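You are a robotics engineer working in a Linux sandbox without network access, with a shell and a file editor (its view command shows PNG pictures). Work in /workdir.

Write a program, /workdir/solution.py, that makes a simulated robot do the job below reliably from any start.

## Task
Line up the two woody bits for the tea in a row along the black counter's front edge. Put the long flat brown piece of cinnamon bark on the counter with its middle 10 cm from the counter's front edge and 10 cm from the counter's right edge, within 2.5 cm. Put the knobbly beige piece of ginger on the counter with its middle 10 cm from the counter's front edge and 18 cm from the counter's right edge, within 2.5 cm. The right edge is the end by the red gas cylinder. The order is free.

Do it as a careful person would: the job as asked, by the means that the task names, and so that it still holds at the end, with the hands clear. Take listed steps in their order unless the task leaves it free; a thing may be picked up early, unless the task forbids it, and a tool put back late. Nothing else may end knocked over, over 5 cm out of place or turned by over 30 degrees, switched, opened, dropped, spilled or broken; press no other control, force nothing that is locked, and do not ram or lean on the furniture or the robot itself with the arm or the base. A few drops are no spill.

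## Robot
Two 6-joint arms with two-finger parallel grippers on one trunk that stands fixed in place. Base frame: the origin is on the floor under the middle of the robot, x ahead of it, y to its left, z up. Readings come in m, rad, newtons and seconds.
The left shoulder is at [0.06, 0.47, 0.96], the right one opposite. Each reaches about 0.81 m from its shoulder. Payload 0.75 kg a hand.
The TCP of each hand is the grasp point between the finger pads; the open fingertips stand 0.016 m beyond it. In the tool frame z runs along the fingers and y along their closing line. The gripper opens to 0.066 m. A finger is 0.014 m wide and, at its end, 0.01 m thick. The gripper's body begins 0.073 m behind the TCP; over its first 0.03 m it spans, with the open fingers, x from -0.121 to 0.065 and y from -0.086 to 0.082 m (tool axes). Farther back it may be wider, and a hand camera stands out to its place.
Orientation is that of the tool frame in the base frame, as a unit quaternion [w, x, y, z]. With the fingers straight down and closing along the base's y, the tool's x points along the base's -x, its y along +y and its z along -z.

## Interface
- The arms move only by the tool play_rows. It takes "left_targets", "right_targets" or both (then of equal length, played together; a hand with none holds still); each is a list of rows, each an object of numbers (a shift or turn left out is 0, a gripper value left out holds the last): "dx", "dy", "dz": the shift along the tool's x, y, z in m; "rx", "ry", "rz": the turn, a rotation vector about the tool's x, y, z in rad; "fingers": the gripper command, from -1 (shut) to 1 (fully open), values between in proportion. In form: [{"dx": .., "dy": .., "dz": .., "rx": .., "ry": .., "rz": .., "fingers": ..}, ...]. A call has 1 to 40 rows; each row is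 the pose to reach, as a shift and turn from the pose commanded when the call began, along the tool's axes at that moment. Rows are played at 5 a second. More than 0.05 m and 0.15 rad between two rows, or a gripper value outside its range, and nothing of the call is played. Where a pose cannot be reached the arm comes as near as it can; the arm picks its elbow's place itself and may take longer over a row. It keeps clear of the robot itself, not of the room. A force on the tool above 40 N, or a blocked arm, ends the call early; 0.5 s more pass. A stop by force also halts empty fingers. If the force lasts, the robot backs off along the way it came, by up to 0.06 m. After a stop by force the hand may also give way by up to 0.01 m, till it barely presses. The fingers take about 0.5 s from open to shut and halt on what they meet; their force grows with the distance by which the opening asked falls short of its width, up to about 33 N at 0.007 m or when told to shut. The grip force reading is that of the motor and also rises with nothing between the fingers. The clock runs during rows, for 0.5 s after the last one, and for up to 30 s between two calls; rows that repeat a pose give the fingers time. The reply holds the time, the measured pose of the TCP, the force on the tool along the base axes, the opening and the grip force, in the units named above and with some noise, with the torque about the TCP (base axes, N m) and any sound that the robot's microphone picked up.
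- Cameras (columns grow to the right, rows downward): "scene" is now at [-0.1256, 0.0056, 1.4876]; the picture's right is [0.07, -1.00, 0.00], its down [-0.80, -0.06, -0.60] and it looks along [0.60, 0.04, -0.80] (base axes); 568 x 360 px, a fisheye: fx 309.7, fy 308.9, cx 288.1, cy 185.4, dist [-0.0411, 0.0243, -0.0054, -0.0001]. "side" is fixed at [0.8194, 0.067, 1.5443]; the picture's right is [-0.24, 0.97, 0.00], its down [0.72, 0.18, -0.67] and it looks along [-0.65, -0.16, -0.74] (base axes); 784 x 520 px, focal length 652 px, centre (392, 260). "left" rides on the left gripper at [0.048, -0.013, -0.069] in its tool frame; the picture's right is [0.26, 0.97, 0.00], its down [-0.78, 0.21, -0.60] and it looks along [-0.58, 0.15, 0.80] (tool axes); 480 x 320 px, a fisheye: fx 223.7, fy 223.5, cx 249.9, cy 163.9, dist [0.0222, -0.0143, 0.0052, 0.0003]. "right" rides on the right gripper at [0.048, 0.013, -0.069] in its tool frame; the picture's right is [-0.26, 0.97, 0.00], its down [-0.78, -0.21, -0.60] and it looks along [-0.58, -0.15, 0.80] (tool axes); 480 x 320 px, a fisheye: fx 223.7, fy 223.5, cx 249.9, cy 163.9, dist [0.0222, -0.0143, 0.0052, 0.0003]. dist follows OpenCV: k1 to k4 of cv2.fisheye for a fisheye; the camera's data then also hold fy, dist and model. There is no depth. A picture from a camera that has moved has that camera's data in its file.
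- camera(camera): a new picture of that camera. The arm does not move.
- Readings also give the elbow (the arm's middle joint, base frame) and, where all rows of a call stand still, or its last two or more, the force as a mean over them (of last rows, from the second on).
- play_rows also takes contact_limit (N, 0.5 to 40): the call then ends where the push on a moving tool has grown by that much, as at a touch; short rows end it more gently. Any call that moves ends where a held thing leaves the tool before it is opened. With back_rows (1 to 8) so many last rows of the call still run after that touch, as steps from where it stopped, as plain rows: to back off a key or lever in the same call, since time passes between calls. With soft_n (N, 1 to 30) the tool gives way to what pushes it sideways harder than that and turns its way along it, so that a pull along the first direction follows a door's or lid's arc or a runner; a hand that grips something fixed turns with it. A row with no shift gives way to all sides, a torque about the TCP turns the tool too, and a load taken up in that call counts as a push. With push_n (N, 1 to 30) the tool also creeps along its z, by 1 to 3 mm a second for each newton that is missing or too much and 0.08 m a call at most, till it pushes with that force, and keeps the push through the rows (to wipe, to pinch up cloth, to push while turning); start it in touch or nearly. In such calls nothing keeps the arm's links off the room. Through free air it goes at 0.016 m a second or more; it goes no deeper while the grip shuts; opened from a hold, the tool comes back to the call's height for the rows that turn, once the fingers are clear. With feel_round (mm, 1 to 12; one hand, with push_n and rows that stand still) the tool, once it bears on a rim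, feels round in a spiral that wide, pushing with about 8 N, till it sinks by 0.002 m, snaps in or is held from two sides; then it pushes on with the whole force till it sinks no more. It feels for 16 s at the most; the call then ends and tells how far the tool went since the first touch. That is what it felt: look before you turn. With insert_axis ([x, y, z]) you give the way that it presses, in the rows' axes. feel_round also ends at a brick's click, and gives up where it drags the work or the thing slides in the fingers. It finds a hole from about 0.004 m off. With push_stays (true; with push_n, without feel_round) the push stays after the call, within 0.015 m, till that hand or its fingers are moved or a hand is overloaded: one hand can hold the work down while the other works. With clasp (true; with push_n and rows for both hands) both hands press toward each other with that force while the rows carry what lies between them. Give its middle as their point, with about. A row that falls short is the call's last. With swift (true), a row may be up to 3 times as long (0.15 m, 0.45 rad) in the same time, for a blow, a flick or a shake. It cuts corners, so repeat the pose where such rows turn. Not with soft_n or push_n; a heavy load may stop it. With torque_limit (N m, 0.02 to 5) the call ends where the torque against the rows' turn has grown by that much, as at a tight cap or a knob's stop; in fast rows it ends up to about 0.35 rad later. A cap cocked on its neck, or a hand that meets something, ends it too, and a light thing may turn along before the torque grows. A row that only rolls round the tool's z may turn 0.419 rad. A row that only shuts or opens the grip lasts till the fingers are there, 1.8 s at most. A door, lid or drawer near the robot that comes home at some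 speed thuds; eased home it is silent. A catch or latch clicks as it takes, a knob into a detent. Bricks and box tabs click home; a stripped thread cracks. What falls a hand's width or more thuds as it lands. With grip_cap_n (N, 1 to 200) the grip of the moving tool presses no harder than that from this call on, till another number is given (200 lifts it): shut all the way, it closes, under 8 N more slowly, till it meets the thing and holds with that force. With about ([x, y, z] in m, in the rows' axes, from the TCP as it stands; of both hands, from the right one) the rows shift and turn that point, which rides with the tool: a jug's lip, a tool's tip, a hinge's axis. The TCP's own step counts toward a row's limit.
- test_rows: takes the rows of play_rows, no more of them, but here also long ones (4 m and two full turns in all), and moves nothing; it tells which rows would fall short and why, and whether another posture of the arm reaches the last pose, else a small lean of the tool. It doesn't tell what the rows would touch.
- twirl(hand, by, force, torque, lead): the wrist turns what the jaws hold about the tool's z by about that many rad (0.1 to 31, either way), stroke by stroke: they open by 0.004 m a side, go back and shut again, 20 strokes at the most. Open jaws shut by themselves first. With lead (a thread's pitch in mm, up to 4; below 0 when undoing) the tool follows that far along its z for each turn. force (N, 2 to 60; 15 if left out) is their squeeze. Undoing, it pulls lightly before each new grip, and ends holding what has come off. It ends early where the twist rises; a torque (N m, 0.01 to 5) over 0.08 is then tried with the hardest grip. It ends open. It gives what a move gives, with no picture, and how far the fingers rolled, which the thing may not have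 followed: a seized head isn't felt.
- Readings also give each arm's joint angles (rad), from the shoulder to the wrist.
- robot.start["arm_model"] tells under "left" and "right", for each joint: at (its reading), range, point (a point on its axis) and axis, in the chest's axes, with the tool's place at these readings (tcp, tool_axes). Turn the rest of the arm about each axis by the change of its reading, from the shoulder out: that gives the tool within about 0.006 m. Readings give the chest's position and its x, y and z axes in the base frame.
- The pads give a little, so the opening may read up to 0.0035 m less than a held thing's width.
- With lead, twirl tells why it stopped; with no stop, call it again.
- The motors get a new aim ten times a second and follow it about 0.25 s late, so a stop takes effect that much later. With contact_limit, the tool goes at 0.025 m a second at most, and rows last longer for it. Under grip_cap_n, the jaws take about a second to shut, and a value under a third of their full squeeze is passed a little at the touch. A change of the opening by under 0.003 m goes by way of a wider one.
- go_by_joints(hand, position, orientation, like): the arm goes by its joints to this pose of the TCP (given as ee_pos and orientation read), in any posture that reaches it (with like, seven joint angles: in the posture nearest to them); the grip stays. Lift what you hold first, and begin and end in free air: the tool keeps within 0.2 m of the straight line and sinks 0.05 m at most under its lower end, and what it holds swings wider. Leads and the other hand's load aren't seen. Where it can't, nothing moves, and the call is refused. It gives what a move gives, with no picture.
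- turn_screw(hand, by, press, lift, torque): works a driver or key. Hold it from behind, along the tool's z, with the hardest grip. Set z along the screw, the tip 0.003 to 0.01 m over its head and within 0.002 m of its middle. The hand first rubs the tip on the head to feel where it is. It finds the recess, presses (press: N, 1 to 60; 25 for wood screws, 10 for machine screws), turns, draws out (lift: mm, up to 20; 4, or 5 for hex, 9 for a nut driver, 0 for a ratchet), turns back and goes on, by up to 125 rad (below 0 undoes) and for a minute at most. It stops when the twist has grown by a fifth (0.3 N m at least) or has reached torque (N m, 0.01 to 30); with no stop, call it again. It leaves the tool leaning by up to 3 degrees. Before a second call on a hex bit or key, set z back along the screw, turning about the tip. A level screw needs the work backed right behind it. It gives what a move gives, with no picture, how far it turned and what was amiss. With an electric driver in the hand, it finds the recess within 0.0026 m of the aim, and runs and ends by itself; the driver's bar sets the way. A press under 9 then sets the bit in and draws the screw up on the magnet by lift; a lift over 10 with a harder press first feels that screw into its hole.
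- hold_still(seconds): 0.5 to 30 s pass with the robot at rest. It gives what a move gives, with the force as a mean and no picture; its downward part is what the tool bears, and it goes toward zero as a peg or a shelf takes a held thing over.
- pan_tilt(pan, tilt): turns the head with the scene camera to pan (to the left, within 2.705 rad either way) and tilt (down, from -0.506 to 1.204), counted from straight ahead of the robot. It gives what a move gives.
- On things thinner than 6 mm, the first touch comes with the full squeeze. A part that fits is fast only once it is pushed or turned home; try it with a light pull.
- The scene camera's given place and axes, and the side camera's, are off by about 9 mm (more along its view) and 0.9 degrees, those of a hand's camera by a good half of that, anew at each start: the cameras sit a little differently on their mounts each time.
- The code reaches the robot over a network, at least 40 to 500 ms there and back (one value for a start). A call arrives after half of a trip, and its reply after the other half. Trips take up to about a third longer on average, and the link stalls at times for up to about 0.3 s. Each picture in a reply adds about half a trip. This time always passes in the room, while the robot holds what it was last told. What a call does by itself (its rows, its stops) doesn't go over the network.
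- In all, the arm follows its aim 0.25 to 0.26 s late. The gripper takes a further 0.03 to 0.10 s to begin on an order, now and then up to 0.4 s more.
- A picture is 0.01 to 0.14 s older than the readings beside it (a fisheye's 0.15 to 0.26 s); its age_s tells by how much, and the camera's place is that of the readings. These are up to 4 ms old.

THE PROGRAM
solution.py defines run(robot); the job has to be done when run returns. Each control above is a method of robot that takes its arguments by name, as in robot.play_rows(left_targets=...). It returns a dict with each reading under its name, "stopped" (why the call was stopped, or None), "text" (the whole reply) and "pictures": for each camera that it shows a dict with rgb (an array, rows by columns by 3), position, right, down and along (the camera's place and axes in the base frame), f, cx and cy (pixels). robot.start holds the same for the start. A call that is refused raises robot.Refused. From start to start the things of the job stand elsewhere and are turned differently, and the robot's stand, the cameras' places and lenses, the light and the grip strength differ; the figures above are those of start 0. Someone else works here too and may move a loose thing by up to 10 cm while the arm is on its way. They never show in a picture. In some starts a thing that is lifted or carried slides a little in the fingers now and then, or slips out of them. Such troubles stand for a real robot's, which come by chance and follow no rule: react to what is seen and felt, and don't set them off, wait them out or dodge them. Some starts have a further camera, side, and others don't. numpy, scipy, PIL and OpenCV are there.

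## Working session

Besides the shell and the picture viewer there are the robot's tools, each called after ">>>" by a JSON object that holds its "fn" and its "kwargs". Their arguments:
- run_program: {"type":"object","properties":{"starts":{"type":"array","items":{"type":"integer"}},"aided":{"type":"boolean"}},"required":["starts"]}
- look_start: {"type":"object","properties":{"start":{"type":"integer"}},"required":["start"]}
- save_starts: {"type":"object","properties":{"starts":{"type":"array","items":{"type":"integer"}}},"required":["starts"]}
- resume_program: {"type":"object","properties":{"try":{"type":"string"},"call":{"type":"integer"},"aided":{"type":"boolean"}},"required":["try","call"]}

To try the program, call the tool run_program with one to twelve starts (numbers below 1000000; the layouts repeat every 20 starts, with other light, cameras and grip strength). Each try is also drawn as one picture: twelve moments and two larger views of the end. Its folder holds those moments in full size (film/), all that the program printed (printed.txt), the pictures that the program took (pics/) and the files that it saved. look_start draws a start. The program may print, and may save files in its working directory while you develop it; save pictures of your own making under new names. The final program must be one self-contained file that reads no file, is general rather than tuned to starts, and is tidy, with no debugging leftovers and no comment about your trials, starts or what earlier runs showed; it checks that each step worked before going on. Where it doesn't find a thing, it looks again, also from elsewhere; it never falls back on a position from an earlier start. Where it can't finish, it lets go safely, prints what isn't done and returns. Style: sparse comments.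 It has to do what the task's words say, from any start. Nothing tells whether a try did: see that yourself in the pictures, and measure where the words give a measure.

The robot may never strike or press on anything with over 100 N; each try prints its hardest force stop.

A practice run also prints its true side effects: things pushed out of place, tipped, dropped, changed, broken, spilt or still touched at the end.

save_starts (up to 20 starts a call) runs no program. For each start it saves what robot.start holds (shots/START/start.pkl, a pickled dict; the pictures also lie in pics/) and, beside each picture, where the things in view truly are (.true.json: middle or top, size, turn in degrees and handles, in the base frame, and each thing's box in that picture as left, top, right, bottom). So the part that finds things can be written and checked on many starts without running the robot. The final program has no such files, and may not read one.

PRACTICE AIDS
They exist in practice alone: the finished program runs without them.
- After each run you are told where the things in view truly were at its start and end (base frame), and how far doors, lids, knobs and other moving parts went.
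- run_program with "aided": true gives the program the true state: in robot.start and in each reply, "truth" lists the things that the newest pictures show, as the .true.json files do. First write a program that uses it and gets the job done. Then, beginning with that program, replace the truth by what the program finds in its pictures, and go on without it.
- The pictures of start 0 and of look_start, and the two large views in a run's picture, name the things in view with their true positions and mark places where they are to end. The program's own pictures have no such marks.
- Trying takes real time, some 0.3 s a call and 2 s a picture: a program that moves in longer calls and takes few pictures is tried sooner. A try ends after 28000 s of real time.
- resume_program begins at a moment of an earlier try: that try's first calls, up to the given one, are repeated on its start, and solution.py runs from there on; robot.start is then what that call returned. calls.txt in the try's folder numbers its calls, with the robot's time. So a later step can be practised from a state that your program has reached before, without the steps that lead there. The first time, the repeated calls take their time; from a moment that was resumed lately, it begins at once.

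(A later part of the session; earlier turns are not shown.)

View /workdir/runs/019_start1002/film.png

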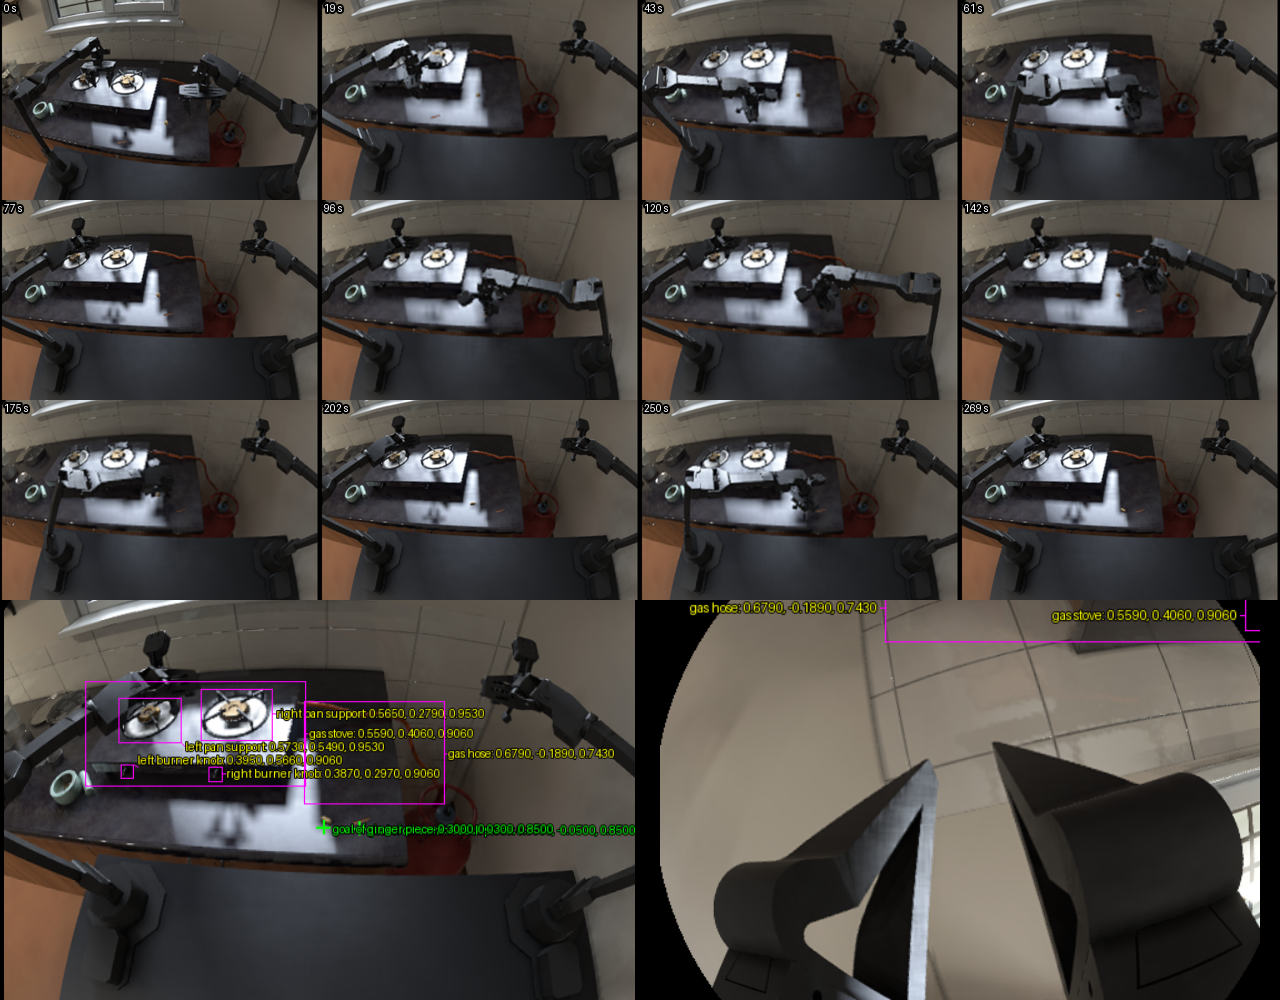

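```bash
cd /workdir; ls runs/019_start1002; cat runs/019_start1002/printed.txt; grep -n -i "left the tool" -B8 -A12 runs/019_start1002/calls.txt | cut -c1-220
```

```text
calls.txt
film
film.png
pics
printed.txt
solution.py
stopped in row 5 (left hand): the held thing left the tool; the commanded pose is now the measured one; looking again
The cinnamon lies 0.3 cm from its place.
The ginger lies 0.1 cm from its place.
```

>>> {"fn": "run_program", "kwargs": {"starts": [1010,1011,1012,1013,1014,1015,1016,1017,1018,1019]}}

```text
start 1010: the program ran to its end; ended at 223 s after 191 calls; force stops 0; side effects: none; picture: runs/020_start1010/film.png
truly, at the start (base frame, m): cinnamon bark piece middle [0.376, 0.103, 0.852], turned -70.0 degrees; right counter end top [0.45, -0.02, 0.85], turned -90.0 degrees; ginger piece middle [0.442, -0.132, 0.857], turned -88.0 degrees; right burner knob middle [0.437, 0.297, 0.906], turned to 0.0 degrees (shut 0.0, open 165.0); right pan support middle [0.615, 0.279, 0.953], turned -92.0 degrees; gas stove middle [0.609, 0.406, 0.906], turned -92.0 degrees
truly, at the end (base frame, m): cinnamon bark piece middle [0.348, -0.058, 0.852], turned -70.0 degrees; right counter end top [0.45, -0.02, 0.85], turned -90.0 degrees; ginger piece middle [0.347, 0.03, 0.857], turned -94.0 degrees; right burner knob middle [0.437, 0.297, 0.906], turned to 0.0 degrees (shut 0.0, open 165.0); right pan support middle [0.615, 0.279, 0.953], turned -92.0 degrees; gas stove middle [0.609, 0.406, 0.906], turned -92.0 degrees; left pan support middle [0.623, 0.549, 0.953], turned -92.0 degrees; left burner knob middle [0.445, 0.567, 0.906], turned to 0.0 degrees (shut 0.0, open 165.0)
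truly, parts that move: right burner knob turns from 0 (shut) to 165 (open) degrees: 0 at the start, 0 to 0 on the way, 0 at the end; left burner knob turns from 0 (shut) to 165 (open) degrees: 0 at the start, 0 to 0 on the way, 0 at the end; right pantry cupboard door turns from 0 (shut) to 108 (open) degrees: 0 at the start, 0 to 0 on the way, 0 at the end; gas regulator switch turns from 0 (shut) to 90 (open) degrees: 90 at the start, 90 to 90 on the way, 90 at the end
The cinnamon lies 0.4 cm from its place.
The ginger lies 0.4 cm from its place.

start 1011: the program ran to its end; ended at 162 s after 125 calls; force stops 0; side effects: none; picture: runs/020_start1011/film.png
truly, at the start (base frame, m): cinnamon bark piece middle [0.294, 0.211, 0.852], turned -70.0 degrees; right counter end top [0.4, -0.02, 0.85], turned -90.0 degrees; ginger piece middle [0.349, -0.084, 0.857], turned -173.0 degrees; right burner knob middle [0.387, 0.297, 0.906], turned to 0.0 degrees (shut 0.0, open 165.0); right pan support middle [0.565, 0.279, 0.953], turned -92.0 degrees; gas stove middle [0.559, 0.406, 0.906], turned -92.0 degrees; left burner knob middle [0.395, 0.567, 0.906], turned to 0.0 degrees (shut 0.0, open 165.0); left pan support middle [0.573, 0.549, 0.953], turned -92.0 degrees
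truly, at the end (base frame, m): cinnamon bark piece middle [0.295, -0.063, 0.852], turned -72.0 degrees; right counter end top [0.4, -0.02, 0.85], turned -90.0 degrees; ginger piece middle [0.296, 0.029, 0.857], turned -128.0 degrees; right pan support middle [0.565, 0.279, 0.953], turned -92.0 degrees; right burner knob middle [0.387, 0.297, 0.906], turned to 0.0 degrees (shut 0.0, open 165.0); gas stove middle [0.559, 0.406, 0.906], turned -92.0 degrees; left pan support middle [0.573, 0.549, 0.953], turned -92.0 degrees; left burner knob middle [0.395, 0.567, 0.906], turned to 0.0 degrees (shut 0.0, open 165.0); gas hose middle [0.679, -0.188, 0.743]
truly, parts that move: right burner knob turns from 0 (shut) to 165 (open) degrees: 0 at the start, 0 to 0 on the way, 0 at the end; left burner knob turns from 0 (shut) to 165 (open) degrees: 0 at the start, 0 to 0 on the way, 0 at the end; right pantry cupboard door turns from 0 (shut) to 108 (open) degrees: 0 at the start, 0 to 0 on the way, 0 at the end; gas regulator switch turns from 0 (shut) to 90 (open) degrees: 90 at the start, 90 to 90 on the way, 90 at the end
The cinnamon lies 1.0 cm from its place.
The ginger lies 0.4 cm from its place.

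start 1012: the program ran to its end; ended at 243 s after 188 calls; force stops 0; side effects: none; picture: runs/020_start1012/film.png
truly, at the start (base frame, m): cinnamon bark piece middle [0.308, 0.032, 0.852], turned -70.0 degrees; right counter end top [0.4, -0.07, 0.85], turned -90.0 degrees; ginger piece middle [0.424, -0.111, 0.857], turned 176.0 degrees; right burner knob middle [0.387, 0.247, 0.906], turned to 0.0 degrees (shut 0.0, open 165.0); right pan support middle [0.565, 0.229, 0.953], turned -92.0 degrees; gas hose middle [0.679, -0.238, 0.743]; gas stove middle [0.559, 0.356, 0.906], turned -92.0 degrees
truly, at the end (base frame, m): cinnamon bark piece middle [0.301, -0.097, 0.852], turned -64.0 degrees; right counter end top [0.4, -0.07, 0.85], turned -90.0 degrees; ginger piece middle [0.303, -0.021, 0.857], turned 153.0 degrees; gas stove middle [0.559, 0.356, 0.906], turned -92.0 degrees; right pan support middle [0.565, 0.229, 0.953], turned -92.0 degrees; right burner knob middle [0.387, 0.247, 0.906], turned to 0.0 degrees (shut 0.0, open 165.0); left pan support middle [0.573, 0.499, 0.953], turned -92.0 degrees; left burner knob middle [0.395, 0.517, 0.906], turned to 0.0 degrees (shut 0.0, open 165.0); gas hose middle [0.679, -0.238, 0.743]; marble pestle middle [0.385, 0.69, 0.865], turned -134.0 degrees
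truly, parts that move: right burner knob turns from 0 (shut) to 165 (open) degrees: 0 at the start, 0 to 0 on the way, 0 at the end; left burner knob turns from 0 (shut) to 165 (open) degrees: 0 at the start, 0 to 0 on the way, 0 at the end; right pantry cupboard door turns from 0 (shut) to 108 (open) degrees: 0 at the start, 0 to 0 on the way, 0 at the end; gas regulator switch turns from 0 (shut) to 90 (open) degrees: 90 at the start, 90 to 90 on the way, 90 at the end
The cinnamon lies 0.2 cm from its place.
The ginger lies 0.5 cm from its place.

start 1013: the program ran to its end; ended at 358 s after 260 calls; force stops 0; side effects: none; picture: runs/020_start1013/film.png
truly, at the start (base frame, m): cinnamon bark piece middle [0.382, 0.177, 0.852], turned -70.0 degrees; right counter end top [0.45, -0.07, 0.85], turned -90.0 degrees; ginger piece middle [0.411, -0.058, 0.857], turned 151.0 degrees; right burner knob middle [0.437, 0.247, 0.906], turned to 0.0 degrees (shut 0.0, open 165.0); right pan support middle [0.615, 0.229, 0.953], turned -92.0 degrees; gas stove middle [0.609, 0.356, 0.906], turned -92.0 degrees; left burner knob middle [0.445, 0.516, 0.906], turned to 0.0 degrees (shut 0.0, open 165.0)
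truly, at the end (base frame, m): cinnamon bark piece middle [0.345, -0.1, 0.852], turned -55.0 degrees; right counter end top [0.45, -0.07, 0.85], turned -90.0 degrees; ginger piece middle [0.351, -0.02, 0.857], turned 140.0 degrees; right burner knob middle [0.437, 0.247, 0.906], turned to 0.0 degrees (shut 0.0, open 165.0); right pan support middle [0.615, 0.229, 0.953], turned -92.0 degrees; gas stove middle [0.609, 0.356, 0.906], turned -92.0 degrees; left burner knob middle [0.445, 0.516, 0.906], turned to 0.0 degrees (shut 0.0, open 165.0); left pan support middle [0.623, 0.499, 0.953], turned -92.0 degrees; marble pestle middle [0.435, 0.689, 0.865], turned -134.0 degrees; gas hose middle [0.729, -0.239, 0.743]
truly, parts that move: right burner knob turns from 0 (shut) to 165 (open) degrees: 0 at the start, 0 to 0 on the way, 0 at the end; left burner knob turns from 0 (shut) to 165 (open) degrees: 0 at the start, 0 to 0 on the way, 0 at the end; right pantry cupboard door turns from 0 (shut) to 108 (open) degrees: 0 at the start, 0 to 0 on the way, 0 at the end
The cinnamon lies 0.3 cm from its place.
The ginger lies 0.2 cm from its place.

start 1014: the program ran to its end; ended at 192 s after 130 calls; force stops 0; side effects: none; picture: runs/020_start1014/film.png
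truly, at the start (base frame, m): cinnamon bark piece middle [0.295, -0.024, 0.852], turned -70.0 degrees; right counter end top [0.4, -0.07, 0.85], turned -90.0 degrees; ginger piece middle [0.365, -0.144, 0.857], turned 157.0 degrees; right burner knob middle [0.387, 0.247, 0.906], turned to 0.0 degrees (shut 0.0, open 165.0); right pan support middle [0.565, 0.229, 0.953], turned -92.0 degrees
truly, at the end (base frame, m): cinnamon bark piece middle [0.298, -0.098, 0.852], turned -70.0 degrees; right counter end top [0.4, -0.07, 0.85], turned -90.0 degrees; ginger piece middle [0.304, -0.021, 0.857], turned 142.0 degrees; right pan support middle [0.565, 0.229, 0.953], turned -92.0 degrees; gas stove middle [0.559, 0.356, 0.906], turned -92.0 degrees; right burner knob middle [0.387, 0.247, 0.906], turned to 0.0 degrees (shut 0.0, open 165.0); left pan support middle [0.573, 0.499, 0.953], turned -92.0 degrees; left burner knob middle [0.395, 0.517, 0.906], turned to 0.0 degrees (shut 0.0, open 165.0); gas hose middle [0.679, -0.238, 0.743]; marble pestle middle [0.385, 0.69, 0.865], turned -134.0 degrees
truly, parts that move: right burner knob turns from 0 (shut) to 165 (open) degrees: 0 at the start, 0 to 0 on the way, 0 at the end; left burner knob turns from 0 (shut) to 165 (open) degrees: 0 at the start, 0 to 0 on the way, 0 at the end; right pantry cupboard door turns from 0 (shut) to 108 (open) degrees: 0 at the start, 0 to 0 on the way, 0 at the end; gas regulator switch turns from 0 (shut) to 90 (open) degrees: 90 at the start, 90 to 90 on the way, 90 at the end
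The cinnamon lies 0.3 cm from its place.
The ginger lies 0.4 cm from its place.

start 1015: the program ran to its end; ended at 427 s after 260 calls; force stops 0; side effects: none; picture: runs/020_start1015/film.png
truly, at the start (base frame, m): cinnamon bark piece middle [0.297, 0.183, 0.852], turned -70.0 degrees; right counter end top [0.4, -0.02, 0.85], turned -90.0 degrees; ginger piece middle [0.425, -0.021, 0.857], turned -65.0 degrees; right burner knob middle [0.387, 0.297, 0.906], turned to 0.0 degrees (shut 0.0, open 165.0); right pan support middle [0.565, 0.279, 0.953], turned -92.0 degrees; gas stove middle [0.559, 0.406, 0.906], turned -92.0 degrees; left burner knob middle [0.395, 0.566, 0.906], turned to 0.0 degrees (shut 0.0, open 165.0)
truly, at the end (base frame, m): cinnamon bark piece middle [0.304, -0.048, 0.852], turned -68.0 degrees; right counter end top [0.4, -0.02, 0.85], turned -90.0 degrees; ginger piece middle [0.312, 0.035, 0.857], turned -44.0 degrees; right pan support middle [0.565, 0.279, 0.953], turned -92.0 degrees; right burner knob middle [0.387, 0.297, 0.906], turned to 0.0 degrees (shut 0.0, open 165.0); gas stove middle [0.559, 0.406, 0.906], turned -92.0 degrees; left pan support middle [0.573, 0.549, 0.953], turned -92.0 degrees; left burner knob middle [0.395, 0.566, 0.906], turned to 0.0 degrees (shut 0.0, open 165.0); gas hose middle [0.679, -0.189, 0.743]
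truly, parts that move: right burner knob turns from 0 (shut) to 165 (open) degrees: 0 at the start, 0 to 0 on the way, 0 at the end; left burner knob turns from 0 (shut) to 165 (open) degrees: 0 at the start, 0 to 0 on the way, 0 at the end; right pantry cupboard door turns from 0 (shut) to 108 (open) degrees: 0 at the start, 0 to 0 on the way, 0 at the end
The cinnamon lies 0.1 cm from its place.
The ginger lies 0.6 cm from its place.

start 1016: the program ran to its end; ended at 257 s after 180 calls; force stops 0; side effects: none; picture: runs/020_start1016/film.png
truly, at the start (base frame, m): cinnamon bark piece middle [0.321, 0.083, 0.852], turned -70.0 degrees; right counter end top [0.4, -0.02, 0.85], turned -90.0 degrees; ginger piece middle [0.375, -0.07, 0.857], turned 178.0 degrees; right burner knob middle [0.387, 0.297, 0.906], turned to 0.0 degrees (shut 0.0, open 165.0); right pan support middle [0.565, 0.279, 0.953], turned -92.0 degrees; gas stove middle [0.559, 0.406, 0.906], turned -92.0 degrees; gas hose middle [0.679, -0.188, 0.743]; left burner knob middle [0.395, 0.567, 0.906], turned to 0.0 degrees (shut 0.0, open 165.0)
truly, at the end (base frame, m): cinnamon bark piece middle [0.302, -0.051, 0.852], turned -68.0 degrees; right counter end top [0.4, -0.02, 0.85], turned -90.0 degrees; ginger piece middle [0.304, 0.039, 0.857], turned -98.0 degrees; right pan support middle [0.565, 0.279, 0.953], turned -92.0 degrees; gas stove middle [0.559, 0.406, 0.906], turned -92.0 degrees; right burner knob middle [0.387, 0.297, 0.906], turned to 0.0 degrees (shut 0.0, open 165.0); left pan support middle [0.573, 0.549, 0.953], turned -92.0 degrees; left burner knob middle [0.395, 0.567, 0.906], turned to 0.0 degrees (shut 0.0, open 165.0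); gas hose middle [0.679, -0.188, 0.743]
truly, parts that move: right burner knob turns from 0 (shut) to 165 (open) degrees: 0 at the start, 0 to 0 on the way, 0 at the end; left burner knob turns from 0 (shut) to 165 (open) degrees: 0 at the start, 0 to 0 on the way, 0 at the end; right pantry cupboard door turns from 0 (shut) to 108 (open) degrees: 0 at the start, 0 to 0 on the way, 0 at the end; gas regulator switch turns from 0 (shut) to 90 (open) degrees: 90 at the start, 90 to 90 on the way, 90 at the end
The cinnamon lies 0.1 cm from its place.
The ginger lies 0.8 cm from its place.

start 1017: the program ran to its end; ended at 173 s after 129 calls; force stops 0; side effects: none; picture: runs/020_start1017/film.png
truly, at the start (base frame, m): cinnamon bark piece middle [0.285, 0.262, 0.852], turned -70.0 degrees; right counter end top [0.4, -0.02, 0.85], turned -90.0 degrees; ginger piece middle [0.396, 0.073, 0.857], turned -68.0 degrees; right burner knob middle [0.387, 0.297, 0.906], turned to 0.0 degrees (shut 0.0, open 165.0); right pan support middle [0.565, 0.279, 0.953], turned -92.0 degrees; gas stove middle [0.559, 0.406, 0.906], turned -92.0 degrees; left burner knob middle [0.395, 0.566, 0.906], turned to 0.0 degrees (shut 0.0, open 165.0); left pan support middle [0.573, 0.549, 0.953], turned -92.0 degrees
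truly, at the end (base frame, m): cinnamon bark piece middle [0.299, -0.057, 0.852], turned -71.0 degrees; right counter end top [0.4, -0.02, 0.85], turned -90.0 degrees; ginger piece middle [0.297, 0.027, 0.857], turned -101.0 degrees; right pan support middle [0.565, 0.279, 0.953], turned -92.0 degrees; right burner knob middle [0.387, 0.297, 0.906], turned to 0.0 degrees (shut 0.0, open 165.0); gas stove middle [0.559, 0.406, 0.906], turned -92.0 degrees; left pan support middle [0.573, 0.549, 0.953], turned -92.0 degrees; left burner knob middle [0.395, 0.566, 0.906], turned to 0.0 degrees (shut 0.0, open 165.0); gas hose middle [0.679, -0.189, 0.743]
truly, parts that move: right burner knob turns from 0 (shut) to 165 (open) degrees: 0 at the start, 0 to 0 on the way, 0 at the end; left burner knob turns from 0 (shut) to 165 (open) degrees: 0 at the start, 0 to 0 on the way, 0 at the end; right pantry cupboard door turns from 0 (shut) to 108 (open) degrees: 0 at the start, 0 to 0 on the way, 0 at the end
The cinnamon lies 0.5 cm from its place.
The ginger lies 0.3 cm from its place.

start 1018: the program ran to its end; ended at 244 s after 175 calls; force stops 0; side effects: none; picture: runs/020_start1018/film.png
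truly, at the start (base frame, m): cinnamon bark piece middle [0.306, 0.12, 0.852], turned -70.0 degrees; right counter end top [0.4, -0.02, 0.85], turned -90.0 degrees; ginger piece middle [0.393, -0.068, 0.857], turned 25.0 degrees; right burner knob middle [0.387, 0.297, 0.906], turned to 0.0 degrees (shut 0.0, open 165.0); right pan support middle [0.565, 0.279, 0.953], turned -92.0 degrees; gas stove middle [0.559, 0.406, 0.906], turned -92.0 degrees; left burner knob middle [0.395, 0.566, 0.906], turned to 0.0 degrees (shut 0.0, open 165.0); left pan support middle [0.573, 0.549, 0.953], turned -92.0 degrees
truly, at the end (base frame, m): cinnamon bark piece middle [0.3, -0.055, 0.852], turned -72.0 degrees; right counter end top [0.4, -0.02, 0.85], turned -90.0 degrees; ginger piece middle [0.303, 0.027, 0.857], turned 34.0 degrees; right pan support middle [0.565, 0.279, 0.953], turned -92.0 degrees; right burner knob middle [0.387, 0.297, 0.906], turned to 0.0 degrees (shut 0.0, open 165.0); gas stove middle [0.559, 0.406, 0.906], turned -92.0 degrees; left pan support middle [0.573, 0.549, 0.953], turned -92.0 degrees; left burner knob middle [0.395, 0.566, 0.906], turned to 0.0 degrees (shut 0.0, open 165.0); gas hose middle [0.679, -0.189, 0.743]
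truly, parts that move: right burner knob turns from 0 (shut) to 165 (open) degrees: 0 at the start, 0 to 0 on the way, 0 at the end; left burner knob turns from 0 (shut) to 165 (open) degrees: 0 at the start, 0 to 0 on the way, 0 at the end; right pantry cupboard door turns from 0 (shut) to 108 (open) degrees: 0 at the start, 0 to 0 on the way, 0 at the end; gas regulator switch turns from 0 (shut) to 90 (open) degrees: 90 at the start, 90 to 90 on the way, 90 at the end
The cinnamon lies 0.5 cm from its place.
The ginger lies 0.4 cm from its place.

start 1019: the program ran to its end; ended at 159 s after 127 calls; force stops 0; side effects: none; picture: runs/020_start1019/film.png
truly, at the start (base frame, m): cinnamon bark piece middle [0.292, -0.016, 0.852], turned -70.0 degrees; right counter end top [0.4, -0.07, 0.85], turned -90.0 degrees; ginger piece middle [0.386, -0.157, 0.857], turned -40.0 degrees; right burner knob middle [0.387, 0.247, 0.906], turned to 0.0 degrees (shut 0.0, open 165.0); right pan support middle [0.565, 0.229, 0.953], turned -92.0 degrees; gas stove middle [0.559, 0.356, 0.906], turned -92.0 degrees
truly, at the end (base frame, m): cinnamon bark piece middle [0.295, -0.099, 0.852], turned -69.0 degrees; right counter end top [0.4, -0.07, 0.85], turned -90.0 degrees; ginger piece middle [0.305, -0.02, 0.857], turned -48.0 degrees; right pan support middle [0.565, 0.229, 0.953], turned -92.0 degrees; gas stove middle [0.559, 0.356, 0.906], turned -92.0 degrees; right burner knob middle [0.387, 0.247, 0.906], turned to 0.0 degrees (shut 0.0, open 165.0); left pan support middle [0.573, 0.499, 0.953], turned -92.0 degrees; left burner knob middle [0.395, 0.516, 0.906], turned to 0.0 degrees (shut 0.0, open 165.0); gas hose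 middle [0.679, -0.239, 0.743]; marble pestle middle [0.385, 0.69, 0.865], turned -134.0 degrees
truly, parts that move: right burner knob turns from 0 (shut) to 165 (open) degrees: 0 at the start, 0 to 0 on the way, 0 at the end; left burner knob turns from 0 (shut) to 165 (open) degrees: 0 at the start, 0 to 0 on the way, 0 at the end; right pantry cupboard door turns from 0 (shut) to 108 (open) degrees: 0 at the start, 0 to 0 on the way, 0 at the end; gas regulator switch turns from 0 (shut) to 90 (open) degrees: 90 at the start, 90 to 90 on the way, 90 at the end
The cinnamon lies 0.5 cm from its place.
The ginger lies 0.5 cm from its place.
```

```bash
cd /workdir; python3 - <<'E'
import numpy as np
R={1000:((.4,-.07),(.303,-.097),(.304,-.02)),1001:((.4,-.02),(.301,-.051),(.298,.026)),1002:((.4,-.02),(.301,-.051),(.294,.027)),
1003:((.4,-.07),(.295,-.104),(.296,-.021)),1004:((.4,-.02),(.302,-.057),(.297,.031)),1005:((.4,-.02),(.3,-.052),(.3,.026)),
1006:((.4,-.02),(.298,-.053),(.3,.032)),1007:((.45,-.02),(.349,-.059),(.347,.029)),1008:((.4,-.07),(.305,-.095),(.302,-.018)),
1009:((.4,-.02),(.295,-.055),(.301,.03)),1010:((.45,-.02),(.348,-.058),(.347,.03)),1011:((.4,-.02),(.295,-.063),(.296,.029)),
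1012:((.4,-.07),(.301,-.097),(.303,-.021)),1013:((.45,-.07),(.345,-.1),(.351,-.02)),1014:((.4,-.07),(.298,-.098),(.304,-.021)),
1015:((.4,-.02),(.304,-.048),(.312,.035)),1016:((.4,-.02),(.302,-.051),(.304,.039)),1017:((.4,-.02),(.299,-.057),(.297,.027)),
1018:((.4,-.02),(.3,-.055),(.303,.027)),1019:((.4,-.07),(.295,-.099),(.305,-.02))}
E=[]
for k,(c,b,g) in R.items():
    c=np.array(c); e=(np.linalg.norm(b-c-(-.1,-.03))*1e3,np.linalg.norm(g-c-(-.1,.05))*1e3); E.append(e); print(k,np.round(e,1))
print(np.max(E,0),np.mean(E,0))
E
grep -l "looking again" runs/019_*/printed.txt runs/020_*/printed.txt; cmp solution.py runs/020_start1019/solution.py && echo same; grep -n "open(\|note(\|truth\|pickle" solution.py
```

```text
1000 [4.2 4. ]
1001 [1.4 4.5]
1002 [1.4 6.7]
1003 [6.4 4.1]
1004 [7.3 3.2]
1005 [2. 4.]
1006 [3.6 2. ]
1007 [9.1 3.2]
1008 [7.1 2.8]
1009 [7.1 1. ]
1010 [8.2 3. ]
1011 [13.9  4.1]
1012 [3.2 3.2]
1013 [5. 1.]
1014 [2.8 4.1]
1015 [ 4.5 13. ]
1016 [2.2 9.8]
1017 [7.1 4.2]
1018 [5.  4.2]
1019 [5.1 5. ]
[13.92838828 13.        ] [5.33004848 4.3599528 ]
runs/019_start1002/printed.txt
same
```

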